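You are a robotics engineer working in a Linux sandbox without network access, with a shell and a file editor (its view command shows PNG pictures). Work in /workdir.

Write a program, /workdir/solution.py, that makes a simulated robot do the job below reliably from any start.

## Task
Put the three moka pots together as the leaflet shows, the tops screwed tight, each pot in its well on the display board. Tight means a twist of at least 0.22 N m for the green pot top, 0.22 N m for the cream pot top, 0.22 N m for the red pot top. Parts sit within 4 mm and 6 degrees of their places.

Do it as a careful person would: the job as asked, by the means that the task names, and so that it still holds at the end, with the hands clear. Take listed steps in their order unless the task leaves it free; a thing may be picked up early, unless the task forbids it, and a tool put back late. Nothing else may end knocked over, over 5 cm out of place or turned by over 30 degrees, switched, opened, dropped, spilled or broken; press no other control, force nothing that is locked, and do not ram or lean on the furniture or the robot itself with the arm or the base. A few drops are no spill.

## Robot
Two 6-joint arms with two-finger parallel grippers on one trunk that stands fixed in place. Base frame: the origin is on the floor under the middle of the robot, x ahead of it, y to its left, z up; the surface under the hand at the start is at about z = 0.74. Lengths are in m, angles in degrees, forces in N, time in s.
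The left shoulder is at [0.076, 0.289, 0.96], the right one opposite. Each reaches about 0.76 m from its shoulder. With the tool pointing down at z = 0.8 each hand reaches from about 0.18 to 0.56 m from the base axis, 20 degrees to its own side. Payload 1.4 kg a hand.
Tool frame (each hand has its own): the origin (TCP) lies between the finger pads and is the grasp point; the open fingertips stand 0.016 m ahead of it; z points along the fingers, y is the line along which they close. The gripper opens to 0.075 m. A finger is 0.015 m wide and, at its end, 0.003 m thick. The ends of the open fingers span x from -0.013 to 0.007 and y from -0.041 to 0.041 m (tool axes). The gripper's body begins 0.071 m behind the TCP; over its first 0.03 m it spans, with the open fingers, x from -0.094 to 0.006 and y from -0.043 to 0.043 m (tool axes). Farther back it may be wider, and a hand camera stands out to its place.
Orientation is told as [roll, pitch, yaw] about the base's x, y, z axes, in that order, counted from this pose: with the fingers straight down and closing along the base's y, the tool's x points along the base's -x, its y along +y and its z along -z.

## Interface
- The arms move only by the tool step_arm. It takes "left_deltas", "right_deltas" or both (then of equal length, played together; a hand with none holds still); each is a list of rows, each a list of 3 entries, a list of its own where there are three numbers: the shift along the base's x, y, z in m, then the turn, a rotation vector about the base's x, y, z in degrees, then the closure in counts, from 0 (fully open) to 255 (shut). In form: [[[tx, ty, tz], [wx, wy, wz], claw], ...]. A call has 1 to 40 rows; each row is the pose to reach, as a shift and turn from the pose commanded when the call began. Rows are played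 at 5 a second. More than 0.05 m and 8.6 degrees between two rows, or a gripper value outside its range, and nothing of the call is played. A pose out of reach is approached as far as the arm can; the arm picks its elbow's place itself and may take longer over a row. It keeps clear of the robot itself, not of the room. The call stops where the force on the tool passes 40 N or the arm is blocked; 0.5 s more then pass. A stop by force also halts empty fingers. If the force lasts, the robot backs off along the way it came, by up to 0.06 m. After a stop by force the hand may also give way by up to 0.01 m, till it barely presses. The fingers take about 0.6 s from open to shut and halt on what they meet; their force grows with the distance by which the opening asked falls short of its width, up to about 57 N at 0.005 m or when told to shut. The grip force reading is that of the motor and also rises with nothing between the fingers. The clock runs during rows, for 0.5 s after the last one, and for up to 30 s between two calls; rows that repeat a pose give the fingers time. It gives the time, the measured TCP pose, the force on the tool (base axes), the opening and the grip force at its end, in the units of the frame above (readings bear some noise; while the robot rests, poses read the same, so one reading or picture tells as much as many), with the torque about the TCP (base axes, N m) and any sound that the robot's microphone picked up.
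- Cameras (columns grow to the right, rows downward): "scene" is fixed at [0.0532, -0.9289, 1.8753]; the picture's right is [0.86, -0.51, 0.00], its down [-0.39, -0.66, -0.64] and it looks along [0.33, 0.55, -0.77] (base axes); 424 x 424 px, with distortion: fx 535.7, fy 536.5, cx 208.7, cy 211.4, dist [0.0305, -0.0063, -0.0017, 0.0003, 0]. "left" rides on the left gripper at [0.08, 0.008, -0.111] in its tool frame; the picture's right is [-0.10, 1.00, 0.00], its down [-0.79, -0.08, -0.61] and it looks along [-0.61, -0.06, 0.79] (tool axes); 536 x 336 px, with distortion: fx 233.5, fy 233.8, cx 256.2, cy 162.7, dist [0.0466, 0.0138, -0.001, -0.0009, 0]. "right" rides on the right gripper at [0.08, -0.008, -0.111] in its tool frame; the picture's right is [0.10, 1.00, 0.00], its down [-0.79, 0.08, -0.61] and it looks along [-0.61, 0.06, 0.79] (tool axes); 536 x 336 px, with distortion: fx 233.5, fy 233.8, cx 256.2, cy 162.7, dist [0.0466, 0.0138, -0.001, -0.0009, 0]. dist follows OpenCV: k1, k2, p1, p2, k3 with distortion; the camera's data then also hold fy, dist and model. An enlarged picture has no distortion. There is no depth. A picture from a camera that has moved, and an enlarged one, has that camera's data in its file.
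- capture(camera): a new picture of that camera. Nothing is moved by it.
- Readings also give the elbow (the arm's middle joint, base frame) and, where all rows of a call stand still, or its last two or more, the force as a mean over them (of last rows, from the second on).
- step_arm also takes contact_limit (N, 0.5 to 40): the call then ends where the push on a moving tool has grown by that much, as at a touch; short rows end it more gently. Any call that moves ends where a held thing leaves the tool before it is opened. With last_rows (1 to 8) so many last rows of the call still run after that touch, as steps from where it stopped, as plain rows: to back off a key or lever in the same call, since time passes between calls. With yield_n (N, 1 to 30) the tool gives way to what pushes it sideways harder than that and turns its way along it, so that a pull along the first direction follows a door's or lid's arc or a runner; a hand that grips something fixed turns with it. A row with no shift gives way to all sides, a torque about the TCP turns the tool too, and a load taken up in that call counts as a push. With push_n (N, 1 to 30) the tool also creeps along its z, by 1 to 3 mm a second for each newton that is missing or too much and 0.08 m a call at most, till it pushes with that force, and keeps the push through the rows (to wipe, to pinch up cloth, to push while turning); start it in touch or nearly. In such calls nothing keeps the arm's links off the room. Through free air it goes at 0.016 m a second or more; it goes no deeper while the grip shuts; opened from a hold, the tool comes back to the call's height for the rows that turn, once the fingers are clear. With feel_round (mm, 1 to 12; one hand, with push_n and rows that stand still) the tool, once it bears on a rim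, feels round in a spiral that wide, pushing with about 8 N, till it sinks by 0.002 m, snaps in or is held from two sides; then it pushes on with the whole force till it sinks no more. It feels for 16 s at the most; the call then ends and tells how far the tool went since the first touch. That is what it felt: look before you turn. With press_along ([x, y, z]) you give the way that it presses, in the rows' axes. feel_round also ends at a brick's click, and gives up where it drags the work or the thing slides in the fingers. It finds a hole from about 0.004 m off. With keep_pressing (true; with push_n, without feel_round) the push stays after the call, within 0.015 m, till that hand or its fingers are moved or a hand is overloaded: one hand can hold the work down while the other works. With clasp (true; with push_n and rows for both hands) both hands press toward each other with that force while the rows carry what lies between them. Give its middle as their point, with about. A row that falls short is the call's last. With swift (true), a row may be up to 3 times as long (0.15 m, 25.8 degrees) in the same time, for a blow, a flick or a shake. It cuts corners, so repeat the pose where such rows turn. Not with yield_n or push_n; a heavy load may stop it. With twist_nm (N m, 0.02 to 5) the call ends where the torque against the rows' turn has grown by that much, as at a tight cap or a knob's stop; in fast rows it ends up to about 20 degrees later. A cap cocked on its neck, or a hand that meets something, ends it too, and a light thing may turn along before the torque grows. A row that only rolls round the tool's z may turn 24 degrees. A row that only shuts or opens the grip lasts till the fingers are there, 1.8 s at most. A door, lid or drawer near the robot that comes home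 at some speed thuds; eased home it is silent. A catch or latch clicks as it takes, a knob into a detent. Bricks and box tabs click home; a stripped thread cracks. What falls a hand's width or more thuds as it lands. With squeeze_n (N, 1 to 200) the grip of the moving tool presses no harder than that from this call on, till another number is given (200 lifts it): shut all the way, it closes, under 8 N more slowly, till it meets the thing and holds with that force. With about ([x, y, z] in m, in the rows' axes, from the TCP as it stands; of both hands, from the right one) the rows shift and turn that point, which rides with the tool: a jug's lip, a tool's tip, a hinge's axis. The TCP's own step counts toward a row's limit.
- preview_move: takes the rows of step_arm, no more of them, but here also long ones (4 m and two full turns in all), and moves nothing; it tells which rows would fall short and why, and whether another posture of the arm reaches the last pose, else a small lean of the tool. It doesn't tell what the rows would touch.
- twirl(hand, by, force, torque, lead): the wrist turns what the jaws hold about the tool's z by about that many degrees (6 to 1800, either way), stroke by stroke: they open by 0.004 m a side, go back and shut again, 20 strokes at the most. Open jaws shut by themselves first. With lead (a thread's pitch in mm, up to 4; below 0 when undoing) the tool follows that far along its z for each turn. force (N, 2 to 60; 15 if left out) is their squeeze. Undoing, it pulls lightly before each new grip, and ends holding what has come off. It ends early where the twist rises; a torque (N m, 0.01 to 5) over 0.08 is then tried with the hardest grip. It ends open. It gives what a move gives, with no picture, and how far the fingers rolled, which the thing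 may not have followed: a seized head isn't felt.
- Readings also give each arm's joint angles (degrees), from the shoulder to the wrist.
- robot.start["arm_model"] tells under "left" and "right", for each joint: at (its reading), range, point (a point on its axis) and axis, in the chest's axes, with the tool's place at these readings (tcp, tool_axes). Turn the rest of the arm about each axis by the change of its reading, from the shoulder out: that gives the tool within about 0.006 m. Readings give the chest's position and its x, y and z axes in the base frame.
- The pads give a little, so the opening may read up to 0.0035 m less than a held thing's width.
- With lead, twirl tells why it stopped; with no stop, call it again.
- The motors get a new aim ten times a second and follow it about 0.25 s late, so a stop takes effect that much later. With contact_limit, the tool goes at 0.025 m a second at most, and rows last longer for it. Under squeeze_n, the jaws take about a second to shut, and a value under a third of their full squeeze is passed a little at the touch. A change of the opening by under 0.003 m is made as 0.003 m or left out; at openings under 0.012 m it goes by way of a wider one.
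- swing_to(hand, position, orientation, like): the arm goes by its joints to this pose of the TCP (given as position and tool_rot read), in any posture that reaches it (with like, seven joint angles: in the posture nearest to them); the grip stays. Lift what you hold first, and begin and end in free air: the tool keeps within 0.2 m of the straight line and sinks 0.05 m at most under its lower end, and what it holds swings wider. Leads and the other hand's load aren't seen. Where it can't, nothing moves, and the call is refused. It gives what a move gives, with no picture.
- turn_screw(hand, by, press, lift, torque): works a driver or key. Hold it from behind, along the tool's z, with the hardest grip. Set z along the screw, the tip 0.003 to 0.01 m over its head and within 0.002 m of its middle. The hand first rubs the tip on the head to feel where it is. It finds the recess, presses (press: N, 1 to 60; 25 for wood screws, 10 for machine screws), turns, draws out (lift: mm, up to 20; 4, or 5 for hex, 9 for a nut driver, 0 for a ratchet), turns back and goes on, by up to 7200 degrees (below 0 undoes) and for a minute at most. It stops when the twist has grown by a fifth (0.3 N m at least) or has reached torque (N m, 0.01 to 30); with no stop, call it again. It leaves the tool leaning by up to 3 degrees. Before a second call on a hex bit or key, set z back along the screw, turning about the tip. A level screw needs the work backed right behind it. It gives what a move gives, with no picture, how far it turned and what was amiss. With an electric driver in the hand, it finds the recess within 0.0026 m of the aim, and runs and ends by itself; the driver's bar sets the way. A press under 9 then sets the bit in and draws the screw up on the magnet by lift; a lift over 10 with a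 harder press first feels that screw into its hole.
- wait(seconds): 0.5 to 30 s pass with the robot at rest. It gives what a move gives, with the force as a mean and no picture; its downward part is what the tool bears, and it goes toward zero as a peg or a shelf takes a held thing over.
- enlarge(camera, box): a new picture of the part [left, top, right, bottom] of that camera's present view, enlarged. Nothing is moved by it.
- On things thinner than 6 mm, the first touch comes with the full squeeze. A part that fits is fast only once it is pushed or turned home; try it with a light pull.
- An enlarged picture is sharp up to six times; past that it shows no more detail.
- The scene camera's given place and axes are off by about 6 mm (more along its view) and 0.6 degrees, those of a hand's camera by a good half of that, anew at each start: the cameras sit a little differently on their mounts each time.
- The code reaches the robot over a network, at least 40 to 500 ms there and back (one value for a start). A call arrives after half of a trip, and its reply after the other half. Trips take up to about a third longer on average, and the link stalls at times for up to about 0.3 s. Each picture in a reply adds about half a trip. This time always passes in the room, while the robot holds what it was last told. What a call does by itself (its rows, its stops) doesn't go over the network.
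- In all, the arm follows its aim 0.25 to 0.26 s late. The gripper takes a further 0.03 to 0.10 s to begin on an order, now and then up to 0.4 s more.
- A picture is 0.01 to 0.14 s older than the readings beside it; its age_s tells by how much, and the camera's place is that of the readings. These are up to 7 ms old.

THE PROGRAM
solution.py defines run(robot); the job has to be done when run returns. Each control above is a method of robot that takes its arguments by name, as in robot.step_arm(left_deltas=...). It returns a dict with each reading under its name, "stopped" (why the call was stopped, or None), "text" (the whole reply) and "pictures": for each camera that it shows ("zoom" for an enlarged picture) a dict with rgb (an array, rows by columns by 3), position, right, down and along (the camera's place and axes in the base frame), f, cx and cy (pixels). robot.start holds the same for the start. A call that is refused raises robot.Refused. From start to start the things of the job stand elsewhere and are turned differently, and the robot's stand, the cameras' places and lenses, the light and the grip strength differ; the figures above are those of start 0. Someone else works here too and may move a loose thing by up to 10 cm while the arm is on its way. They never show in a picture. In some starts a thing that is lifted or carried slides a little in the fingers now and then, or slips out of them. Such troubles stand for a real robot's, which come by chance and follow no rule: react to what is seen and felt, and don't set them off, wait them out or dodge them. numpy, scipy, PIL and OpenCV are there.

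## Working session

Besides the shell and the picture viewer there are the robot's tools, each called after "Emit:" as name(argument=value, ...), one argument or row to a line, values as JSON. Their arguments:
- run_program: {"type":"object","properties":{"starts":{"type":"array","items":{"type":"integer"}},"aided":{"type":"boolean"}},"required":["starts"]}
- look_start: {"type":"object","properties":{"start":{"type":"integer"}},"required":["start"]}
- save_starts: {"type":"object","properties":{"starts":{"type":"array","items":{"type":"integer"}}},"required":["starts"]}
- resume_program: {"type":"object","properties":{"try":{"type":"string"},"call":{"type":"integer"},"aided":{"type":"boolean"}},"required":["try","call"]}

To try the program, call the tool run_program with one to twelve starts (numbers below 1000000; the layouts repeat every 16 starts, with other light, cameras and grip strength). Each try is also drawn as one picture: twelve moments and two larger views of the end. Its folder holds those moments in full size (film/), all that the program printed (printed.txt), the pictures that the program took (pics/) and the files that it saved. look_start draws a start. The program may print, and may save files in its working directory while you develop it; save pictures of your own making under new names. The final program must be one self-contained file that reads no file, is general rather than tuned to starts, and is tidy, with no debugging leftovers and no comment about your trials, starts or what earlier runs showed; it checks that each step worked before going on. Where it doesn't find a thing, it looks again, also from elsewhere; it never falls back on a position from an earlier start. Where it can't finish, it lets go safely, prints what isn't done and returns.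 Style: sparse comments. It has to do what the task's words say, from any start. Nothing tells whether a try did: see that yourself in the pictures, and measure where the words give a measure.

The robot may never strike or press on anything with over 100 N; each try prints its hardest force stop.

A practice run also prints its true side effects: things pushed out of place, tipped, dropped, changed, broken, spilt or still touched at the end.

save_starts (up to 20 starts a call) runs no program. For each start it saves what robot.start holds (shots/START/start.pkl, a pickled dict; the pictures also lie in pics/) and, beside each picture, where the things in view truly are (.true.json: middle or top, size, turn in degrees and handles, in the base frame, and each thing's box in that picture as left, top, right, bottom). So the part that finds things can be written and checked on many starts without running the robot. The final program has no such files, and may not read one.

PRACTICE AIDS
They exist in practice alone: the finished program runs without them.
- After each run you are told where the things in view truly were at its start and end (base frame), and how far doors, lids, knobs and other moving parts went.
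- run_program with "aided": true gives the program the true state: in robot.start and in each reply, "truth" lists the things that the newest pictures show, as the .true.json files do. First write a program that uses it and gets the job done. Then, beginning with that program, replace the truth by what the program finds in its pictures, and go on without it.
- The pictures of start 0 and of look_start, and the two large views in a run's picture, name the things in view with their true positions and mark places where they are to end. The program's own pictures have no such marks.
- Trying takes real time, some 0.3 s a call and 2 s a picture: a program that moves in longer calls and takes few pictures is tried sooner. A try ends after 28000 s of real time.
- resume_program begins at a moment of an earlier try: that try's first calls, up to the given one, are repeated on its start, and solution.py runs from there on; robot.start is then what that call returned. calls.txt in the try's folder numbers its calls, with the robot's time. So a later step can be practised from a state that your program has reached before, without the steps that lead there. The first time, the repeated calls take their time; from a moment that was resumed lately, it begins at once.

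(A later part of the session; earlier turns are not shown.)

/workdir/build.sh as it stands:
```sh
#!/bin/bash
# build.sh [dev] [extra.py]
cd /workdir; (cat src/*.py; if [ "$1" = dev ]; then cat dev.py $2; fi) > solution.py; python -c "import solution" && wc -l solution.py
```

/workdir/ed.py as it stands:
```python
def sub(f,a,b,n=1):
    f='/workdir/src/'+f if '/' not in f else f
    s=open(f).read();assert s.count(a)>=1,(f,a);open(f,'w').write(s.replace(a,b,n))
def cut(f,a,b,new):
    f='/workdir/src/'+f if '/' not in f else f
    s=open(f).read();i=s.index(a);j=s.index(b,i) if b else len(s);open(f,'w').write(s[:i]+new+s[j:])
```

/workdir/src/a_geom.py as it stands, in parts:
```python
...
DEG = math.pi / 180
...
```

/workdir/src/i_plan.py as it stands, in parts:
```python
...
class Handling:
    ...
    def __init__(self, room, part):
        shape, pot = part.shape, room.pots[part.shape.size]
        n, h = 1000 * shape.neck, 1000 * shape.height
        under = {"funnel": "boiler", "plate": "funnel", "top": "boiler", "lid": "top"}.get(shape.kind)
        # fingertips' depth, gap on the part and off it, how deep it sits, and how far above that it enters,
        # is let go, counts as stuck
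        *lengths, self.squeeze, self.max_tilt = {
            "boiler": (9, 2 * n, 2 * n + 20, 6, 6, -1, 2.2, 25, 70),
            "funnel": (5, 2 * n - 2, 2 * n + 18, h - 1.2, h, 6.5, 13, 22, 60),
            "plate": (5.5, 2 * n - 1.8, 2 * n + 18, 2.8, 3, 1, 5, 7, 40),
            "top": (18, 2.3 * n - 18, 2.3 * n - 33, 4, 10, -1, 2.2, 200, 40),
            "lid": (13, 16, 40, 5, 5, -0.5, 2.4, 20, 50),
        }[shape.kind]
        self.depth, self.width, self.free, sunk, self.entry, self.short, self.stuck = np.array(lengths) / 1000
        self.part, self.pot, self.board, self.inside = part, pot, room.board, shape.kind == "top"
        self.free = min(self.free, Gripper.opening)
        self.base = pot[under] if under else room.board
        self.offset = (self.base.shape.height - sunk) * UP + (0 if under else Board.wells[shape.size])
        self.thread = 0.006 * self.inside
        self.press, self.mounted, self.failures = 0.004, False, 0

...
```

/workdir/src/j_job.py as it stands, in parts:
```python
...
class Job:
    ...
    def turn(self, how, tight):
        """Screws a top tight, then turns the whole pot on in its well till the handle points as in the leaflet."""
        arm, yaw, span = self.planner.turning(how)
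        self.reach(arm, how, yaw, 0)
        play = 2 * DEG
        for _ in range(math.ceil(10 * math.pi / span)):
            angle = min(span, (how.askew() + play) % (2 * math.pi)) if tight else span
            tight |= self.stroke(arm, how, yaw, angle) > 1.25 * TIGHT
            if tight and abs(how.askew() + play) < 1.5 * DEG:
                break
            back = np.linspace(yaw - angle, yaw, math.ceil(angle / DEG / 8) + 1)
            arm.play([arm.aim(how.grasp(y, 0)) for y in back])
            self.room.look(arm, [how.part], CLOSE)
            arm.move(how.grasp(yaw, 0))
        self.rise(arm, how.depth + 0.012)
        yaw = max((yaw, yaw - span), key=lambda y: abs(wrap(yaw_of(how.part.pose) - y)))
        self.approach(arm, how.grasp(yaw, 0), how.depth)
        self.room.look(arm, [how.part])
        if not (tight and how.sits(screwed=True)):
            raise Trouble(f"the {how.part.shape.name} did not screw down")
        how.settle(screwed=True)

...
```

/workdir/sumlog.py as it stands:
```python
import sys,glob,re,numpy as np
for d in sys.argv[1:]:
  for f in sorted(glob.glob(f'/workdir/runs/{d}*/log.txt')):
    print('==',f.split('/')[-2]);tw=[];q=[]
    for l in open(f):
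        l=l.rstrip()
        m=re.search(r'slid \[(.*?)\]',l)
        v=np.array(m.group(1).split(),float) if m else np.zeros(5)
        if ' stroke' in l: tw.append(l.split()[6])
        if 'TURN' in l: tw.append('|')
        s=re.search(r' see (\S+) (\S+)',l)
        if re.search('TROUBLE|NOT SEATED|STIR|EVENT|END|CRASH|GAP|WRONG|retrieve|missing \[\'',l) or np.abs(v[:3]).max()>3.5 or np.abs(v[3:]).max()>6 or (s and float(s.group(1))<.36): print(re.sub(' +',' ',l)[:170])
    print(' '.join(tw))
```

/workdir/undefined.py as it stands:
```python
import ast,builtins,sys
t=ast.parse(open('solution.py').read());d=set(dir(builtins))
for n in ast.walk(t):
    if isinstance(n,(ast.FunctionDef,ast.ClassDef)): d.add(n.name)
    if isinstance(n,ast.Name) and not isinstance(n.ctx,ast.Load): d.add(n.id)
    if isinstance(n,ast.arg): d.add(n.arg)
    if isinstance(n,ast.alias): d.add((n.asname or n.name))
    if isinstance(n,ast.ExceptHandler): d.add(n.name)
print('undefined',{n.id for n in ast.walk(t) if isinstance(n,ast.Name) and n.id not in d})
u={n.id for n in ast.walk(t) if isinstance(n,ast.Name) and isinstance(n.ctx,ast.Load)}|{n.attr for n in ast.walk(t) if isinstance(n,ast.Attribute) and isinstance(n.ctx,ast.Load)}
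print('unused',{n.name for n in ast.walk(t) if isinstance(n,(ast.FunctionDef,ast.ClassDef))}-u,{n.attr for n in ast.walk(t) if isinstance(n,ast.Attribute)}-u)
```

Emit:
run_program(
  starts=[131,132,133,134,137,138],
)

```text
start 131: the program ran to its end; ended at 952 s after 585 calls; force stops 0; side effects: none; picture: runs/033_start131/film.png
truly, at the start (base frame, m): beech display board middle [0.358, -0.087, 0.749], turned -92.0 degrees; small boiler middle [0.502, 0.079, 0.766], turned -117.0 degrees; small coffee funnel middle [0.576, -0.196, 0.768], turned -87.0 degrees; small filter plate middle [0.494, -0.04, 0.762], turned -87.0 degrees; green pot lid middle [0.33, -0.544, 0.754], turned 102.0 degrees; medium boiler middle [0.335, 0.179, 0.77], turned -117.0 degrees; medium coffee funnel middle [0.604, 0.072, 0.766], turned -59.0 degrees; medium filter plate middle [0.498, -0.12, 0.762], turned -87.0 degrees; cream pot lid middle [0.339, 0.326, 0.754], turned 18.0 degrees; large boiler middle [0.49, 0.205, 0.774], turned -99.0 degrees; large coffee funnel middle [0.572, -0.117, 0.776], turned -87.0 degrees; large filter plate middle [0.502, -0.2, 0.762], turned -87.0 degrees; red pot lid middle [0.722, 0.218, 0.754], turned 93.0 degrees; green pot top middle [0.541, -0.306, 0.773], turned 0.0 degrees; cream pot top middle [0.445, -0.466, 0.777], turned -79.0 degrees; red pot top middle [0.627, -0.415, 0.781], turned -33.0 degrees
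truly, at the end (base frame, m): beech display board middle [0.357, -0.087, 0.749], turned -92.0 degrees; small boiler middle [0.368, 0.048, 0.778], turned 2.0 degrees; green pot lid middle [0.368, 0.048, 0.869], turned 84.0 degrees; medium boiler middle [0.363, -0.083, 0.782], turned -77.0 degrees; cream pot lid middle [0.363, -0.084, 0.885], turned -37.0 degrees; large boiler middle [0.359, -0.218, 0.786], turned 155.0 degrees; red pot lid middle [0.36, -0.218, 0.901], turned 40.0 degrees; green pot top middle [0.368, 0.038, 0.827], turned -92.0 degrees; cream pot top middle [0.363, -0.094, 0.839], turned -90.0 degrees; red pot top middle [0.359, -0.229, 0.851], turned -92.0 degrees
all three pots are put together

start 132: the program ran to its end; ended at 1205 s after 679 calls; force stops 0; side effects: none; picture: runs/033_start132/film.png
truly, at the start (base frame, m): beech display board middle [0.304, -0.147, 0.749], turned -91.0 degrees; small boiler middle [0.521, 0.077, 0.766], turned -86.0 degrees; small coffee funnel middle [0.535, -0.191, 0.768], turned -92.0 degrees; small filter plate middle [0.467, -0.029, 0.762], turned -92.0 degrees; green pot lid middle [0.396, -0.614, 0.754], turned -80.0 degrees; medium boiler middle [0.299, 0.13, 0.77], turned -48.0 degrees; medium coffee funnel middle [0.541, -0.031, 0.772], turned -92.0 degrees; medium filter plate middle [0.464, -0.109, 0.762], turned -92.0 degrees; cream pot lid middle [0.305, 0.3, 0.754], turned -180.0 degrees; large boiler middle [0.421, 0.189, 0.774], turned -88.0 degrees; large coffee funnel middle [0.538, -0.111, 0.776], turned -92.0 degrees; large filter plate middle [0.461, -0.189, 0.762], turned -92.0 degrees; red pot lid middle [0.472, 0.331, 0.754], turned 97.0 degrees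; green pot top middle [0.462, -0.324, 0.773], turned -32.0 degrees; cream pot top middle [0.315, -0.439, 0.777], turned 168.0 degrees; red pot top middle [0.535, -0.494, 0.781], turned -71.0 degrees
truly, at the end (base frame, m): beech display board middle [0.302, -0.147, 0.749], turned -91.0 degrees; small boiler middle [0.311, -0.014, 0.778], turned -170.0 degrees; green pot lid middle [0.311, -0.013, 0.869], turned 15.0 degrees; medium boiler middle [0.307, -0.142, 0.782], turned -114.0 degrees; cream pot lid middle [0.307, -0.142, 0.885], turned 102.0 degrees; large boiler middle [0.303, -0.279, 0.786], turned -154.0 degrees; red pot lid middle [0.304, -0.278, 0.901], turned 38.0 degrees; green pot top middle [0.311, -0.025, 0.827], turned -92.0 degrees; cream pot top middle [0.307, -0.153, 0.839], turned -90.0 degrees; red pot top middle [0.304, -0.289, 0.851], turned -89.0 degrees
large boiler: stopped in row 3 (left hand): the held thing left the tool; the commanded pose is now the measured one
red lid: the red lid is not where it was
cream lid: stopped in row 3 (left hand): the held thing left the tool; the commanded pose is now the measured one
all three pots are put together

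start 133: the program ran to its end; ended at 916 s after 590 calls; force stops 0; side effects: none; picture: runs/033_start133/film.png
truly, at the start (base frame, m): beech display board middle [0.335, -0.109, 0.749], turned -85.0 degrees; small boiler middle [0.465, 0.115, 0.766], turned -94.0 degrees; small coffee funnel middle [0.562, -0.204, 0.762], turned -66.0 degrees; small filter plate middle [0.461, -0.04, 0.762], turned -90.0 degrees; green pot lid middle [0.284, -0.394, 0.754], turned -14.0 degrees; medium boiler middle [0.306, 0.158, 0.77], turned -88.0 degrees; medium coffee funnel middle [0.562, -0.096, 0.766], turned -107.0 degrees; medium filter plate middle [0.461, -0.12, 0.762], turned -90.0 degrees; cream pot lid middle [0.301, 0.278, 0.754], turned -52.0 degrees; large boiler middle [0.431, 0.234, 0.774], turned 164.0 degrees; large coffee funnel middle [0.575, 0.161, 0.77], turned 97.0 degrees; large filter plate middle [0.461, -0.2, 0.762], turned -90.0 degrees; red pot lid middle [0.574, 0.328, 0.754], turned 96.0 degrees; green pot top middle [0.535, -0.319, 0.773], turned -51.0 degrees; cream pot top middle [0.401, -0.441, 0.777], turned 65.0 degrees; red pot top middle [0.547, -0.458, 0.781], turned -94.0 degrees
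truly, at the end (base frame, m): beech display board middle [0.334, -0.11, 0.749], turned -85.0 degrees; small boiler middle [0.327, 0.026, 0.778], turned -176.0 degrees; green pot lid middle [0.326, 0.026, 0.869], turned -21.0 degrees; medium boiler middle [0.339, -0.105, 0.782], turned 61.0 degrees; cream pot lid middle [0.338, -0.106, 0.885], turned -62.0 degrees; large boiler middle [0.351, -0.239, 0.786], turned 121.0 degrees; red pot lid middle [0.351, -0.239, 0.901], turned 31.0 degrees; green pot top middle [0.328, 0.016, 0.827], turned -85.0 degrees; cream pot top middle [0.339, -0.116, 0.839], turned -87.0 degrees; red pot top middle [0.352, -0.25, 0.851], turned -85.0 degrees
all three pots are put together

start 134: the program ran to its end; ended at 1205 s after 623 calls; force stops 0; side effects: none; picture: runs/033_start134/film.png
truly, at the start (base frame, m): beech display board middle [0.338, -0.11, 0.749], turned -89.0 degrees; small boiler middle [0.457, 0.161, 0.766], turned 128.0 degrees; small coffee funnel middle [0.569, -0.225, 0.762], turned -39.0 degrees; small filter plate middle [0.461, -0.04, 0.762], turned -90.0 degrees; green pot lid middle [0.311, -0.55, 0.754], turned -67.0 degrees; medium boiler middle [0.341, 0.149, 0.77], turned -31.0 degrees; medium coffee funnel middle [0.572, -0.033, 0.766], turned -175.0 degrees; medium filter plate middle [0.461, -0.12, 0.762], turned -90.0 degrees; cream pot lid middle [0.348, 0.311, 0.754], turned 3.0 degrees; large boiler middle [0.631, 0.213, 0.774], turned 80.0 degrees; large coffee funnel middle [0.535, -0.12, 0.776], turned -90.0 degrees; large filter plate middle [0.461, -0.2, 0.762], turned -90.0 degrees; red pot lid middle [0.47, 0.303, 0.754], turned -66.0 degrees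; green pot top middle [0.529, -0.336, 0.773], turned -4.0 degrees; cream pot top middle [0.329, -0.418, 0.777], turned 0.0 degrees; red pot top middle [0.455, -0.533, 0.781], turned 27.0 degrees
truly, at the end (base frame, m): beech display board middle [0.336, -0.11, 0.749], turned -89.0 degrees; small boiler middle [0.34, 0.024, 0.778], turned -11.0 degrees; green pot lid middle [0.34, 0.024, 0.869], turned -64.0 degrees; medium boiler middle [0.342, -0.105, 0.782], turned 74.0 degrees; cream pot lid middle [0.344, -0.105, 0.885], turned -54.0 degrees; large boiler middle [0.342, -0.241, 0.786], turned -107.0 degrees; red pot lid middle [0.343, -0.242, 0.901], turned -130.0 degrees; green pot top middle [0.34, 0.013, 0.827], turned -93.0 degrees; cream pot top middle [0.342, -0.116, 0.839], turned -89.0 degrees; red pot top middle [0.342, -0.252, 0.851], turned -89.0 degrees
all three pots are put together

start 137: the program ran to its end; ended at 1219 s after 672 calls; force stops 0; side effects: none; picture: runs/033_start137/film.png
truly, at the start (base frame, m): beech display board middle [0.247, 0.083, 0.749], turned -93.0 degrees; small boiler middle [0.573, 0.256, 0.766], turned 17.0 degrees; small coffee funnel middle [0.504, -0.092, 0.768], turned -86.0 degrees; small filter plate middle [0.419, 0.063, 0.762], turned -86.0 degrees; green pot lid middle [0.248, -0.439, 0.754], turned 4.0 degrees; medium boiler middle [0.334, 0.387, 0.77], turned -178.0 degrees; medium coffee funnel middle [0.493, 0.068, 0.772], turned -86.0 degrees; medium filter plate middle [0.424, -0.017, 0.762], turned -86.0 degrees; cream pot lid middle [0.223, 0.388, 0.754], turned -76.0 degrees; large boiler middle [0.412, 0.249, 0.774], turned 157.0 degrees; large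 coffee funnel middle [0.498, -0.012, 0.776], turned -86.0 degrees; large filter plate middle [0.43, -0.097, 0.762], turned -86.0 degrees; red pot lid middle [0.478, 0.369, 0.754], turned -22.0 degrees; green pot top middle [0.447, -0.245, 0.773], turned 3.0 degrees; cream pot top middle [0.261, -0.237, 0.777], turned 13.0 degrees; red pot top middle [0.398, -0.416, 0.781], turned 140.0 degrees
truly, at the end (base frame, m): beech display board middle [0.246, 0.084, 0.749], turned -93.0 degrees; small boiler middle [0.258, 0.218, 0.778], turned 129.0 degrees; green pot lid middle [0.259, 0.218, 0.869], turned 150.0 degrees; medium boiler middle [0.25, 0.089, 0.782], turned -82.0 degrees; cream pot lid middle [0.251, 0.088, 0.885], turned 168.0 degrees; large boiler middle [0.243, -0.046, 0.786], turned -173.0 degrees; red pot lid middle [0.244, -0.045, 0.901], turned -93.0 degrees; green pot top middle [0.257, 0.208, 0.827], turned -94.0 degrees; cream pot top middle [0.25, 0.078, 0.839], turned -90.0 degrees; red pot top middle [0.243, -0.056, 0.851], turned -94.0 degrees
all three pots are put together

start 138: the program ran to its end; ended at 1153 s after 728 calls; force stops 1, the hardest at 40 N; side effects: none; picture: runs/033_start138/film.png
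truly, at the start (base frame, m): beech display board middle [0.316, -0.137, 0.749], turned 93.0 degrees; small boiler middle [0.475, 0.18, 0.766], turned 158.0 degrees; small coffee funnel middle [0.53, -0.127, 0.768], turned -83.0 degrees; small filter plate middle [0.436, 0.022, 0.762], turned -83.0 degrees; green pot lid middle [0.427, -0.495, 0.754], turned -40.0 degrees; medium boiler middle [0.67, 0.159, 0.77], turned 126.0 degrees; medium coffee funnel middle [0.509, 0.032, 0.772], turned -83.0 degrees; medium filter plate middle [0.446, -0.057, 0.762], turned -83.0 degrees; cream pot lid middle [0.325, 0.319, 0.754], turned -42.0 degrees; large boiler middle [0.282, 0.183, 0.774], turned 113.0 degrees; large coffee funnel middle [0.519, -0.048, 0.776], turned -83.0 degrees; large filter plate middle [0.456, -0.136, 0.762], turned -83.0 degrees; red pot lid middle [0.449, 0.329, 0.754], turned -178.0 degrees; green pot top middle [0.483, -0.307, 0.773], turned -171.0 degrees; cream pot top middle [0.307, -0.388, 0.777], turned -174.0 degrees; red pot top middle [0.575, -0.464, 0.781], turned -75.0 degrees
truly, at the end (base frame, m): beech display board middle [0.315, -0.138, 0.749], turned 92.0 degrees; small boiler middle [0.314, -0.273, 0.778], turned 46.0 degrees; green pot lid middle [0.316, -0.273, 0.869], turned -5.0 degrees; medium boiler middle [0.31, -0.143, 0.782], turned -56.0 degrees; cream pot lid middle [0.311, -0.143, 0.885], turned -136.0 degrees; large boiler middle [0.305, -0.009, 0.786], turned -143.0 degrees; red pot lid middle [0.306, -0.008, 0.901], turned 126.0 degrees; green pot top middle [0.314, -0.262, 0.827], turned 91.0 degrees; cream pot top middle [0.309, -0.132, 0.839], turned 92.0 degrees; red pot top middle [0.304, 0.002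, 0.851], turned 94.0 degrees
green top: stopped in row 2 (right hand): the force on the tool passed its limit at 40 N (the readings are from after the stop); the commanded pose is now the measured one
all three pots are put together
```

```bash
cd /workdir && python -W ignore sumlog.py 033 | grep -v "display board \[\|END\|identify 1 " | cut -c1-170; awk '/TURN green/{f=1} f' runs/033_start138/log.txt | grep "stroke\|TROUBLE\|TURN\|hold" | head -22 | cut -c1-170; echo;  awk '/TURN green/{f=1} f' runs/033_start134/log.txt | grep "stroke\|TROUBLE\|TURN\|see.*green top" | tail -8 | cut -c1-170
```

```text
== 033_start131
| 0.01 0.05 0.06 0.31 0.35 | 0.08 0.10 0.05 0.28 0.45 0.43 | 0.11 0.10 0.08 0.28 0.38
== 033_start132
#51 p28 t100 EVENT {'stopped': 'stopped in row 3 (left hand): the held thing left the tool; the commanded pose is now the measured one', 'stopped in row 3 (left hand)': '
#51 p28 t100 TROUBLE in play stopped in row 3 (left hand): the held thing left the tool; the commanded pose is now the measured one
#70 p36 t123 retrieve True large boiler [ 424.5 200.2 738.8] tilt 0.1 yaw 0
#575 p133 t1035 TROUBLE in look the red lid is not where it was
#585 p137 t1049 retrieve True red lid [ 439.8 377.4 740.5] tilt 0.2
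#618 p145 t1107 EVENT {'stopped': 'stopped in row 3 (left hand): the held thing left the tool; the commanded pose is now the measured one', 'stopped in row 3 (left hand)'
#618 p145 t1107 TROUBLE in play stopped in row 3 (left hand): the held thing left the tool; the commanded pose is now the measured one
#632 p149 t1120 retrieve True cream lid [ 315.1 306.7 742. ] tilt 0.6
#670 p159 t1191 see 0.84 0.81 green lid [317.7 -9.2 918.3] tilt 0.6 slid [-1.7 -0.7 -6.1 -0. 0.4]
#673 p160 t1194 see 0.85 0.84 green lid [321.8 -5.1 872.6] tilt 0.8 slid [-1.2 -0.7 -6.9 -0. -0.2]
| 0.01 0.07 0.05 0.31 0.41 0.45 | 0.08 0.08 0.08 0.26 0.43 0.45 | 0.10 0.07 0.10 0.22 0.39 0.37
== 033_start133
#452 p111 t695 STIR r lag [-0.7 -1.3 1.7] 0.1 F [-0.9 -0.3 1.2] Tz 0.02 gap 37.4
| 0.06 0.08 0.06 0.35 0.45 0.38 | 0.11 0.10 0.05 0.28 0.51 | 0.05 0.07 0.03 0.28 0.37
== 033_start134
#56 p25 t129 STIR l lag [-1.6 1.2 -0.8] -0.1 F [ 3.3 -7.1 1.8] Tz -0.08 gap 60.2
| 0.06 0.05 0.02 0.26 0.39 0.41 0.43 | 0.35 0.37 | 0.07 0.02 -0.02 0.28 0.45 | 0.04 0.05 0.05 0.31 0.27
== 033_start137
#375 p102 t647 STIR r lag [ 0.2 -1.2 8.3] 0.1 F [-1.9 -4. 12.5] Tz 0.01 gap 44.5
#381 p103 t659 STIR r lag [-0.2 -0.1 0.6] -0.2 F [-1.8 -4.7 -1.9] Tz -0.02 gap 44.5
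| 0.01 0.05 0.06 0.30 0.41 0.41 | 0.47 | 0.09 0.07 0.05 0.26 0.50 0.37 0.36 | 0.06 0.08 0.08 0.26 0.37 0.30 0.30 | 0.30
== 033_start138
#53 p29 t91 see 0.59 0.88 large boiler [301.2 -13.2 814.3] tilt 1.0 yaw -23 slid [-2.7 0.8 -5.1 -1.2 -2.5]
#56 p30 t93 see 0.53 0.93 large boiler [302.6 -13.7 769.7] tilt 0.7 yaw -23 slid [-2.1 0.8 -6.7 -1.3 -2.1]
#611 p135 t984 EVENT {'stopped': 'stopped in row 2 (right hand): the force on the tool passed its limit at 40 N (the readings are from after the stop); the commanded pose
#611 p135 t984 TROUBLE in play stopped in row 2 (right hand): the force on the tool passed its limit at 40 N (the readings are from after the stop); the commanded pose is
| 0.04 0.08 0.08 0.27 0.45 0.44 0.50 | 0.08 0.10 0.04 0.26 0.39 0.43 0.45 | 0.30 | 0.01 0.07 0.07 0.24 0.33 0.28 | | 0.39 0.37 | 0.25
#524 p125 t822 TURN green top
#532 p127 t838   hold 1.8 r lag [ 0.6 -1.1  1.9] 0.0 F [ 0.5  0.   2.8] Tz -0.02 gap 37.8
#540 p127 t848  stroke 106 200 0.01 0.05/0.5/7 0.08/0.5/16 0.11/0.8/22 0.10/0.8/22 0.01/1.1/24 0.08/1.0/25 0.06/0.5/-4 0.05/0.3/0 press 11 boiler yaw before None
#544 p128 t861   hold 1.1 r lag [-0.1 -0.9  0.5] -0.1 F [-2.7 -1.2 -3. ] Tz -0.01 gap 37.2
#552 p128 t871  stroke 106 200 0.07 0.09/0.6/25 0.09/1.0/24 0.09/0.7/22 0.11/0.9/24 0.03/0.8/24 0.07/0.6/24 0.10/0.4/-4 -0.02/0.1/-0 press 11 boiler yaw before None
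#556 p129 t884   hold 1.1 r lag [ 0.7 -1.8 -0. ] -0.3 F [ 3.   1.5  0.1] Tz -0.07 gap 37.2
#564 p129 t894  stroke 106 200 0.07 0.11/0.8/26 0.09/0.9/23 0.09/0.5/24 0.06/0.8/23 0.09/0.7/23 0.07/0.4/24 -0.01/0.1/-3 -0.01/-0.0/-0 press 12 boiler yaw before None
#568 p130 t907   hold 1.8 r lag [ 0.3 -1.7  0.8] -0.0 F [-1.7  0.2  1.2] Tz -0.07 gap 37.8
#576 p130 t918  stroke 106 200 0.24 0.07/0.9/26 0.12/0.7/26 0.12/0.8/26 0.06/0.7/22 0.36/2.5/24 0.30/2.0/25 0.04/0.5/-4 0.00/-0.0/0 press 11 boiler yaw before None
#580 p131 t930   hold 1.8 r lag [ 0.  -1.3  0.1] -0.1 F [ 3.1  1.7  1.4] Tz -0.01 gap 37.8
#588 p131 t941  stroke 106 200 0.33 0.42/2.7/25 0.44/2.5/23 0.42/2.7/24 0.38/2.6/25 0.39/2.6/24 0.29/2.2/24 0.04/0.6/-1 0.02/0.5/-1 press 11 boiler yaw before None
#592 p132 t953   hold 1.4 r lag [ 0.2 -1.2  0.1] -0.1 F [-3.4 -0.9  0.4] Tz 0.00 gap 37.5
#599 p132 t963  stroke 106 186 0.28 0.45/2.4/25 0.46/2.8/24 0.38/2.8/23 0.29/2.0/24 0.32/1.8/26 0.05/0.6/-1 0.05/0.3/0 press 10 boiler yaw before None
#602 p133 t965 TURN green top
#610 p135 t983   hold 1.8 r lag [ 0.7 -1.8  1. ] -0.0 F [-1.4 -0.8  0.6] Tz 0.02 gap 37.8
#611 p135 t984 TROUBLE in play stopped in row 2 (right hand): the force on the tool passed its limit at 40 N (the readings are from after the stop); the commanded pose is
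#613 p135 t986 TURN green top
#621 p137 t999   hold 2.6 r lag [-0.5 -0.7 -0.6] -0.1 F [-2.3 -0.3  3.1] Tz 0.01 gap 38.7
#629 p137 t1010  stroke 106 200 0.39 0.34/1.9/25 0.39/2.0/25 0.40/2.4/25 0.40/2.4/25 0.46/2.9/25 0.38/2.8/24 0.14/1.0/4 0.02/-0.1/-0 press 9 boiler yaw before None
#633 p138 t1022   hold 2.3 r lag [-0.7 -0.5 -1.2] -0.0 F [-2.2 -1.1  0.2] Tz 0.03 gap 38.4
#640 p138 t1032  stroke 106 166 0.37 0.44/2.0/25 0.38/2.1/23 0.38/2.4/24 0.40/2.9/24 0.33/2.7/24 0.11/0.9/1 -0.02/0.2/2 press 9 boiler yaw before None
#643 p139 t1035 TURN green top

#520 p116 t1010   see 0.65 0.65 green top [ 342.2   29.1  797.6] tilt 0.4 yaw 9 
#530 p116 t1031  stroke 56 200 0.05 -0.02/0.9/22 0.07/0.7/22 0.05/0.7/24 0.07/0.4/24 0.07/0.5/25 0.08/0.4/23 0.05/0.3/-3 0.02/0.3/-2 press 18 boiler yaw before None
#532 p117 t1037   see 0.63 0.65 green top [ 342.2   29.7  797.6] tilt 0.4 yaw 169 
#542 p117 t1058  stroke 56 200 0.31 0.03/0.8/25 0.02/1.0/24 0.06/0.5/24 0.08/0.7/26 0.45/2.3/24 0.39/2.0/24 0.06/0.6/-3 -0.01/0.2/0 press 17 boiler yaw before None
#544 p118 t1064   see 0.63 0.65 green top [ 341.7   27.7  796.7] tilt 0.5 yaw -31 
#550 p118 t1078  stroke 56 60 0.27 0.40/2.8/22 0.31/2.8/23 0.02/0.8/-3 0.08/0.5/-1 press 18 boiler yaw before None
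#553 p119 t1083   see 0.60 0.92 green top [ 343.    27.9  796.1] tilt 0.4 yaw -92 
#611 p134 t1185   see 0.63 1.00 green top [ 342.7   28.1  794.1] tilt 0.3 yaw -92 
```

```bash
cd /workdir && cat > tmp/e.py <<'EOF'
from ed import *
sub('i_plan.py','self.press, self.mounted, self.failures = 0.004, False, 0','self.press, self.mounted, self.failures = 0.0, False, 0')
sub('j_job.py','''        play = 2 * DEG
''','''        how.press, play = 0.004, 2 * DEG
''')
EOF
PYTHONPATH=. python tmp/e.py; cat src/a_geom.py src/b_shapes2.py; ./build.sh; python undefined.py; awk 'length>120' solution.py; grep -n "open(\|pickle\|truth\|import \|#" solution.py | cut -c1-150
```

```text
import contextlib
import copy
import functools
import itertools
import math
from collections import namedtuple

import cv2
import numpy as np
from scipy import ndimage
from scipy.spatial.transform import Rotation

UP = np.array([0.0, 0.0, 1.0])
DEG = math.pi / 180
CUBE = np.array([(x, y, z) for x in (-1, 1) for y in (-1, 1) for z in (-1, 1)], float)


def rot(v):
    return cv2.Rodrigues(np.asarray(v, float))[0]


def rotvec(R):
    return Rotation.from_matrix(R).as_rotvec()


def rot_y(a):
    return rot((0, a, 0))


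def rot_z(a):
    return rot((0, 0, a))


def wrap(a):
    return (a + math.pi) % (2 * math.pi) - math.pi


def norm(v):
    return float(np.linalg.norm(v))


def unit(v):
    return np.asarray(v, float) / max(norm(v), 1e-12)


def pose(p=(0, 0, 0), R=None):
    T = np.eye(4)
    T[:3, 3] = p
    if R is not None:
        T[:3, :3] = R
    return T


def inv(T):
    return pose(-T[:3, :3].T @ T[:3, 3], T[:3, :3].T)


def apply(T, pts):
    return np.asarray(pts) @ T[:3, :3].T + T[:3, 3]


def above(T, height):
    return pose(height * UP) @ T


def yaw_of(T):
    return math.atan2(-T[0, 1], T[1, 1])


def leaning(T, degrees):
    return T[2, 2] < math.cos(degrees * DEG)


def righting(T):
    """The least turn that stands the z axis of a pose upright."""
    axis = np.cross(T[:3, 2], UP)
    return rot(unit(axis) * math.atan2(norm(axis), T[2, 2]))


def blend(A, B, s):
    turn = rot(s * rotvec(B[:3, :3] @ A[:3, :3].T))
    return pose(A[:3, 3] + s * (B[:3, 3] - A[:3, 3]), turn @ A[:3, :3])


class Gripper:
    """The hand in its own frame: z from the TCP back to the wrist, x away from the camera."""

    kind, radius, mark = "gripper", 0.04, np.zeros(3)
    opening, tip = 0.075, 0.016
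    sections = ((-16, 6, 0, 3), (10, 29, 1.3, 7.4), (40, 59, 3, 19.7), (53, 94, 4, 24), (72, 94, 4, 24))
    edges = (((-6.2, 3.4, -13), (-6.2, 6.9, 7), 12), ((-6.2, 8.5, 13), (-6.2, 19.75, 40), 16),
             ((-3, 0, -15.7), (3, 0, -15.7), 3), ((9, 0.1, -11.8), (23, 0.25, 4.45), 10),
             ((-5.8, 0.6, -16.4), (-5.8, 1.9, -16.4), 4))

    def __init__(self, gap):
        self.gap = gap

    def on_finger(self, side, pts):
        return (np.asarray(pts) / 1000 + (0, self.gap / 2, 0)) * (1, side, 1)

    def outline(self, eye, spacing=None):
        return joined([(*segment(*self.on_finger(side, (a, b)), n), 1)
                       for side in (-1, 1) for a, b, n in self.edges])

    def solids(self):
        """Corners of the convex pieces of the fingers and the body."""
        slices = [[(x, y, z) for x in (-6.2, far) for y in (inner, outer)] for z, far, inner, outer in self.sections]
        pieces = [self.on_finger(side, a + b) for side in (-1, 1) for a, b in zip(slices, slices[1:])]
        return pieces + [np.array([(x, y, z) for x in (-0.007, 0.097) for y in (-0.045, 0.045) for z in (0.056, 0.1)])]

    def balls(self):
        """Centres and radii of balls that make up the hand, its camera and the wrist."""
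        plates = [(x, outer, z) for z, far, _, outer in self.sections for x in np.linspace(-6, far, 5)]
        plates += [(a + b) / 2 for a, b in zip(np.array(plates), plates[5:15])]
        balls = [(*p, 0) for side in (-1, 1) for p in self.on_finger(side, plates)]
        balls += [(x, y, 0.08, 0.02) for x in (0.01, 0.045, 0.08) for y in (-0.03, 0, 0.03)]
        balls += [(0.044, 0, z, 0.045) for z in (0.12, 0.16, 0.2, 0.24)]
        balls += [(-0.088, 0, 0.122, 0.026), (-0.045, 0, 0.121, 0.02)]
        return np.hsplit(np.array(balls), [3])
1813 solution.py
undefined set()
unused set() set()
1:import contextlib
2:import copy
3:import functools
4:import itertools
5:import math
6:from collections import namedtuple
8:import cv2
9:import numpy as np
10:from scipy import ndimage
11:from scipy.spatial.transform import Rotation
85:# ---------------------------------------------------------------- the things of the job
300:# ---------------------------------------------------------------- pictures
429:# ---------------------------------------------------------------- estimation
784:# ---------------------------------------------------------------- the arms
912:# ---------------------------------------------------------------- finding things
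1258:# ---------------------------------------------------------------- planning
1267:        # fingertips' depth, gap on the part and off it, how deep it sits, and how far above that it enters,
1268:        # is let go, counts as stuck
1501:# ---------------------------------------------------------------- the job
```

```bash
cd /workdir && cat > tmp/e.py <<'EOF'
from ed import *
sub('a_geom.py','import contextlib\n','''"""Puts three moka pots together on their display board: boilers, funnels, plates, tops, lids.

The parts are found by laying their outlines on the pictures' edges; the same fits calibrate the arms and cameras.
"""

import contextlib
''')
EOF
PYTHONPATH=. python tmp/e.py; ./build.sh; python undefined.py; awk 'length>120' solution.py; head -8 solution.py; cp solution.py tmp/final_candidate1.py
```

```text
1818 solution.py
undefined set()
unused set() set()
"""Puts three moka pots together on their display board: boilers, funnels, plates, tops, lids.

The parts are found by laying their outlines on the pictures' edges; the same fits calibrate the arms and cameras.
"""

import contextlib
import copy
import functools
```

Emit:
run_program(
  starts=[139,140,141,142,143,144],
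)

```text
start 139: the program ran to its end; ended at 1088 s after 682 calls; force stops 0; side effects: none; picture: runs/034_start139/film.png
truly, at the start (base frame, m): beech display board middle [0.337, -0.049, 0.749], turned -85.0 degrees; small boiler middle [0.507, 0.229, 0.766], turned -8.0 degrees; small coffee funnel middle [0.559, -0.157, 0.768], turned -90.0 degrees; small filter plate middle [0.484, 0.002, 0.762], turned -90.0 degrees; green pot lid middle [0.482, -0.472, 0.754], turned 108.0 degrees; medium boiler middle [0.387, 0.238, 0.77], turned -82.0 degrees; medium coffee funnel middle [0.558, 0.003, 0.772], turned -90.0 degrees; medium filter plate middle [0.485, -0.078, 0.762], turned -90.0 degrees; cream pot lid middle [0.285, 0.294, 0.754], turned -115.0 degrees; large boiler middle [0.486, 0.127, 0.774], turned -102.0 degrees; large coffee funnel middle [0.559, -0.077, 0.776], turned -90.0 degrees; large filter plate middle [0.485, -0.158, 0.762], turned -90.0 degrees; red pot lid middle [0.511, 0.394, 0.754], turned 125.0 degrees; green pot top middle [0.498, -0.261, 0.773], turned -15.0 degrees; cream pot top middle [0.307, -0.333, 0.777], turned 147.0 degrees; red pot top middle [0.555, -0.352, 0.781], turned 1.0 degrees
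truly, at the end (base frame, m): beech display board middle [0.336, -0.05, 0.749], turned -85.0 degrees; small boiler middle [0.328, 0.085, 0.778], turned -120.0 degrees; green pot lid middle [0.328, 0.084, 0.869], turned -175.0 degrees; medium boiler middle [0.34, -0.043, 0.782], turned -25.0 degrees; cream pot lid middle [0.34, -0.043, 0.885], turned -53.0 degrees; large boiler middle [0.353, -0.179, 0.786], turned 143.0 degrees; red pot lid middle [0.354, -0.18, 0.901], turned 57.0 degrees; green pot top middle [0.328, 0.074, 0.827], turned -86.0 degrees; cream pot top middle [0.341, -0.054, 0.839], turned -86.0 degrees; red pot top middle [0.355, -0.19, 0.851], turned -82.0 degrees
cream top: the cream top is not where it was
red lid: stopped in row 4 (left hand): the held thing left the tool; the commanded pose is now the measured one
all three pots are put together

start 140: the program ran to its end; ended at 995 s after 620 calls; force stops 0; side effects: none; picture: runs/034_start140/film.png
truly, at the start (base frame, m): beech display board middle [0.249, 0.039, 0.749], turned -88.0 degrees; small boiler middle [0.595, 0.347, 0.766], turned -159.0 degrees; small coffee funnel middle [0.505, 0.03, 0.762], turned 1.0 degrees; small filter plate middle [0.388, 0.115, 0.762], turned -80.0 degrees; green pot lid middle [0.328, -0.33, 0.754], turned 0.0 degrees; medium boiler middle [0.261, 0.323, 0.77], turned -170.0 degrees; medium coffee funnel middle [0.461, 0.128, 0.772], turned -80.0 degrees; medium filter plate middle [0.401, 0.036, 0.762], turned -80.0 degrees; cream pot lid middle [0.27, 0.434, 0.754], turned 111.0 degrees; large boiler middle [0.373, 0.311, 0.774], turned -78.0 degrees; large coffee funnel middle [0.484, 0.223, 0.77], turned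 174.0 degrees; large filter plate middle [0.415, -0.043, 0.762], turned -80.0 degrees; red pot lid middle [0.47, 0.509, 0.754], turned 8.0 degrees; green pot top middle [0.484, -0.19, 0.773], turned 0.0 degrees; cream pot top middle [0.301, -0.217, 0.777], turned 7.0 degrees; red pot top middle [0.546, -0.322, 0.781], turned -59.0 degrees
truly, at the end (base frame, m): beech display board middle [0.248, 0.04, 0.749], turned -88.0 degrees; small boiler middle [0.249, 0.173, 0.778], turned 13.0 degrees; green pot lid middle [0.249, 0.173, 0.869], turned 76.0 degrees; medium boiler middle [0.253, 0.044, 0.782], turned -49.0 degrees; cream pot lid middle [0.252, 0.045, 0.885], turned 18.0 degrees; large boiler middle [0.258, -0.091, 0.786], turned -138.0 degrees; red pot lid middle [0.258, -0.09, 0.901], turned -80.0 degrees; green pot top middle [0.249, 0.163, 0.827], turned -87.0 degrees; cream pot top middle [0.253, 0.034, 0.839], turned -89.0 degrees; red pot top middle [0.258, -0.102, 0.851], turned -86.0 degrees
small boiler: the small boiler is not where it was
all three pots are put together

start 141: the program ran to its end; ended at 962 s after 547 calls; force stops 0; side effects: none; picture: runs/034_start141/film.png
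truly, at the start (base frame, m): beech display board middle [0.304, -0.13, 0.749], turned -92.0 degrees; small boiler middle [0.555, 0.16, 0.766], turned 80.0 degrees; small coffee funnel middle [0.516, -0.172, 0.768], turned -95.0 degrees; small filter plate middle [0.455, -0.007, 0.762], turned -95.0 degrees; green pot lid middle [0.309, -0.518, 0.754], turned -84.0 degrees; medium boiler middle [0.302, 0.351, 0.77], turned 175.0 degrees; medium coffee funnel middle [0.568, -0.015, 0.766], turned 95.0 degrees; medium filter plate middle [0.448, -0.087, 0.762], turned -95.0 degrees; cream pot lid middle [0.3, 0.158, 0.754], turned 82.0 degrees; large boiler middle [0.43, 0.16, 0.774], turned 80.0 degrees; large coffee funnel middle [0.522, -0.093, 0.776], turned -95.0 degrees; large filter plate middle [0.442, -0.167, 0.762], turned -95.0 degrees; red pot lid middle [0.46, 0.355, 0.754], turned 143.0 degrees; green pot top middle [0.509, -0.321, 0.773], turned 10.0 degrees; cream pot top middle [0.291, -0.391, 0.777], turned 7.0 degrees; red pot top middle [0.558, -0.452, 0.781], turned -26.0 degrees
truly, at the end (base frame, m): beech display board middle [0.303, -0.13, 0.749], turned -92.0 degrees; small boiler middle [0.313, 0.003, 0.778], turned -76.0 degrees; green pot lid middle [0.313, 0.002, 0.869], turned 9.0 degrees; medium boiler middle [0.308, -0.125, 0.782], turned -146.0 degrees; medium coffee funnel middle [0.605, 0.107, 0.756], turned 101.0 degrees; medium filter plate middle [0.349, -0.485, 0.744], turned 151.0 degrees; cream pot lid middle [0.3, 0.158, 0.754], turned 82.0 degrees; large boiler middle [0.304, -0.261, 0.786], turned -30.0 degrees; red pot lid middle [0.305, -0.261, 0.901], turned 69.0 degrees; green pot top middle [0.312, -0.008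, 0.827], turned -94.0 degrees; cream pot top middle [0.291, -0.391, 0.777], turned 7.0 degrees; red pot top middle [0.304, -0.272, 0.851], turned -90.0 degrees
medium funnel: the medium funnel is not where it was
medium funnel: the fingers missed the medium funnel
medium funnel: something is in the way at the medium funnel
medium funnel: a pose is out of the right arm's reach
medium funnel: the fingers missed the medium funnel
medium funnel: the medium funnel is not where it was
not done: medium funnel, medium plate, cream top, cream lid

start 142: the program ran to its end; ended at 1215 s after 630 calls; force stops 0; side effects: none; picture: runs/034_start142/film.png
truly, at the start (base frame, m): beech display board middle [0.334, 0.031, 0.749], turned -87.0 degrees; small boiler middle [0.613, 0.284, 0.766], turned 103.0 degrees; small coffee funnel middle [0.516, -0.372, 0.762], turned 166.0 degrees; small filter plate middle [0.461, 0.11, 0.762], turned -90.0 degrees; green pot lid middle [0.27, -0.387, 0.754], turned -79.0 degrees; medium boiler middle [0.474, 0.48, 0.77], turned -16.0 degrees; medium coffee funnel middle [0.564, 0.13, 0.766], turned -150.0 degrees; medium filter plate middle [0.461, 0.03, 0.762], turned -90.0 degrees; cream pot lid middle [0.255, 0.339, 0.754], turned 97.0 degrees; large boiler middle [0.364, 0.325, 0.774], turned 76.0 degrees; large coffee funnel middle [0.505, 0.256, 0.77], turned -176.0 degrees; large filter plate middle [0.461, -0.05, 0.762], turned -90.0 degrees; red pot lid middle [0.309, 0.546, 0.754], turned -135.0 degrees; green pot top middle [0.526, -0.245, 0.773], turned 72.0 degrees; cream pot top middle [0.253, -0.255, 0.777], turned -93.0 degrees; red pot top middle [0.386, -0.242, 0.781], turned 7.0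 degrees
truly, at the end (base frame, m): beech display board middle [0.333, 0.032, 0.749], turned -87.0 degrees; small boiler middle [0.331, 0.167, 0.778], turned -105.0 degrees; green pot lid middle [0.331, 0.166, 0.869], turned 41.0 degrees; medium boiler middle [0.339, 0.038, 0.782], turned 20.0 degrees; cream pot lid middle [0.339, 0.039, 0.885], turned 11.0 degrees; large boiler middle [0.346, -0.098, 0.786], turned 41.0 degrees; red pot lid middle [0.346, -0.098, 0.901], turned 126.0 degrees; green pot top middle [0.331, 0.156, 0.827], turned -91.0 degrees; cream pot top middle [0.34, 0.028, 0.839], turned -86.0 degrees; red pot top middle [0.347, -0.109, 0.851], turned -86.0 degrees
large boiler: the large boiler is not where it was
all three pots are put together

start 143: the program ran to its end; ended at 1133 s after 610 calls; force stops 0; side effects: none; picture: runs/034_start143/film.png
truly, at the start (base frame, m): beech display board middle [0.346, 0.035, 0.749], turned -88.0 degrees; small boiler middle [0.552, 0.228, 0.766], turned -169.0 degrees; small coffee funnel middle [0.55, -0.044, 0.768], turned -95.0 degrees; small filter plate middle [0.49, 0.122, 0.762], turned -95.0 degrees; green pot lid middle [0.456, -0.385, 0.754], turned -158.0 degrees; medium boiler middle [0.339, 0.324, 0.77], turned -23.0 degrees; medium coffee funnel middle [0.564, 0.115, 0.772], turned -95.0 degrees; medium filter plate middle [0.484, 0.042, 0.762], turned -95.0 degrees; cream pot lid middle [0.313, 0.488, 0.754], turned 21.0 degrees; large boiler middle [0.451, 0.312, 0.774], turned 7.0 degrees; large coffee funnel middle [0.557, 0.036, 0.776], turned -95.0 degrees; large filter plate middle [0.477, -0.038, 0.762], turned -95.0 degrees; red pot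 lid middle [0.619, 0.44, 0.754], turned 138.0 degrees; green pot top middle [0.397, -0.231, 0.773], turned -179.0 degrees; cream pot top middle [0.288, -0.323, 0.777], turned -177.0 degrees; red pot top middle [0.577, -0.287, 0.781], turned 177.0 degrees
truly, at the end (base frame, m): beech display board middle [0.344, 0.035, 0.749], turned -89.0 degrees; small boiler middle [0.347, 0.171, 0.778], turned 131.0 degrees; green pot lid middle [0.347, 0.17, 0.869], turned -89.0 degrees; medium boiler middle [0.351, 0.04, 0.782], turned -3.0 degrees; cream pot lid middle [0.351, 0.041, 0.885], turned -57.0 degrees; large boiler middle [0.352, -0.096, 0.786], turned 52.0 degrees; red pot lid middle [0.352, -0.097, 0.901], turned 71.0 degrees; green pot top middle [0.348, 0.16, 0.827], turned -88.0 degrees; cream pot top middle [0.351, 0.03, 0.839], turned -86.0 degrees; red pot top middle [0.352, -0.106, 0.851], turned -89.0 degrees
all three pots are put together

start 144: the program ran to its end; ended at 962 s after 603 calls; force stops 0; side effects: none; picture: runs/034_start144/film.png
truly, at the start (base frame, m): beech display board middle [0.355, -0.156, 0.749], turned -93.0 degrees; small boiler middle [0.558, 0.042, 0.766], turned -31.0 degrees; small coffee funnel middle [0.638, -0.257, 0.762], turned -94.0 degrees; small filter plate middle [0.484, -0.089, 0.762], turned -87.0 degrees; green pot lid middle [0.403, -0.566, 0.754], turned 165.0 degrees; medium boiler middle [0.327, 0.13, 0.77], turned -156.0 degrees; medium coffee funnel middle [0.485, 0.139, 0.766], turned -80.0 degrees; medium filter plate middle [0.489, -0.169, 0.762], turned -87.0 degrees; cream pot lid middle [0.36, 0.243, 0.754], turned -81.0 degrees; large boiler middle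 [0.697, 0.085, 0.774], turned 73.0 degrees; large coffee funnel middle [0.563, -0.164, 0.776], turned -87.0 degrees; large filter plate middle [0.494, -0.249, 0.762], turned -87.0 degrees; red pot lid middle [0.571, 0.239, 0.754], turned -96.0 degrees; green pot top middle [0.576, -0.369, 0.773], turned -26.0 degrees; cream pot top middle [0.396, -0.447, 0.777], turned -156.0 degrees; red pot top middle [0.54, -0.53, 0.781], turned 58.0 degrees
truly, at the end (base frame, m): beech display board middle [0.353, -0.156, 0.749], turned -93.0 degrees; small boiler middle [0.366, -0.023, 0.778], turned -143.0 degrees; green pot lid middle [0.366, -0.023, 0.869], turned -114.0 degrees; medium boiler middle [0.359, -0.151, 0.782], turned -147.0 degrees; cream pot lid middle [0.359, -0.151, 0.885], turned -127.0 degrees; large boiler middle [0.35, -0.287, 0.786], turned -118.0 degrees; red pot lid middle [0.35, -0.286, 0.901], turned -143.0 degrees; green pot top middle [0.366, -0.033, 0.827], turned -92.0 degrees; cream pot top middle [0.359, -0.162, 0.839], turned -93.0 degrees; red pot top middle [0.349, -0.298, 0.851], turned -93.0 degrees
all three pots are put together
```

```bash
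cd /workdir && python - <<'EOF'
L=[l.split() for l in open('runs/034_start141/calls.txt') if l[0].isdigit()]
t0=0;s='';p=0
for l in L:
    n=int(l[0]);t=float(l[1]);p+=l[3][0] in 'ec'
    if 115<n<330: s+=('%d:%s[p%d] '%(n,l[3][0],p) if l[3][0] in 'ec' else '.' if t-t0<8 else '(%.0f)'%(t-t0))
    t0=t
print(s)
EOF
./build.sh dev
```

```text
...119:c[p43] .121:c[p44] ..124:e[p45] ....129:e[p46] ...133:c[p47] ..136:e[p48] ...140:e[p49] .142:e[p50] .144:e[p51] .146:e[p52] ..149:e[p53] .151:e[p54] .153:e[p55] .155:e[p56] (34).158:c[p57] ..161:e[p58] .......169:c[p59] ..172:e[p60] ......179:c[p61] .181:c[p62] ..184:e[p63] ....189:e[p64] .191:e[p65] .193:e[p66] .195:e[p67] .197:e[p68] ..200:e[p69] .202:e[p70] .204:e[p71] .206:e[p72] (34).209:c[p73] ..212:e[p74] ...216:c[p75] ..219:e[p76] ...223:c[p77] ..226:e[p78] .....232:c[p79] .234:c[p80] ..237:e[p81] ....242:e[p82] ...246:c[p83] ..249:e[p84] .....255:c[p85] .257:c[p86] ..260:e[p87] ....265:e[p88] ..268:c[p89] ..271:e[p90] .....277:c[p91] .279:c[p92] ..282:e[p93] ....287:e[p94] .289:c[p95] ..292:e[p96] ............305:e[p97] ...........317:e[p98] ...........329:e[p99] 
1924 solution.py
```

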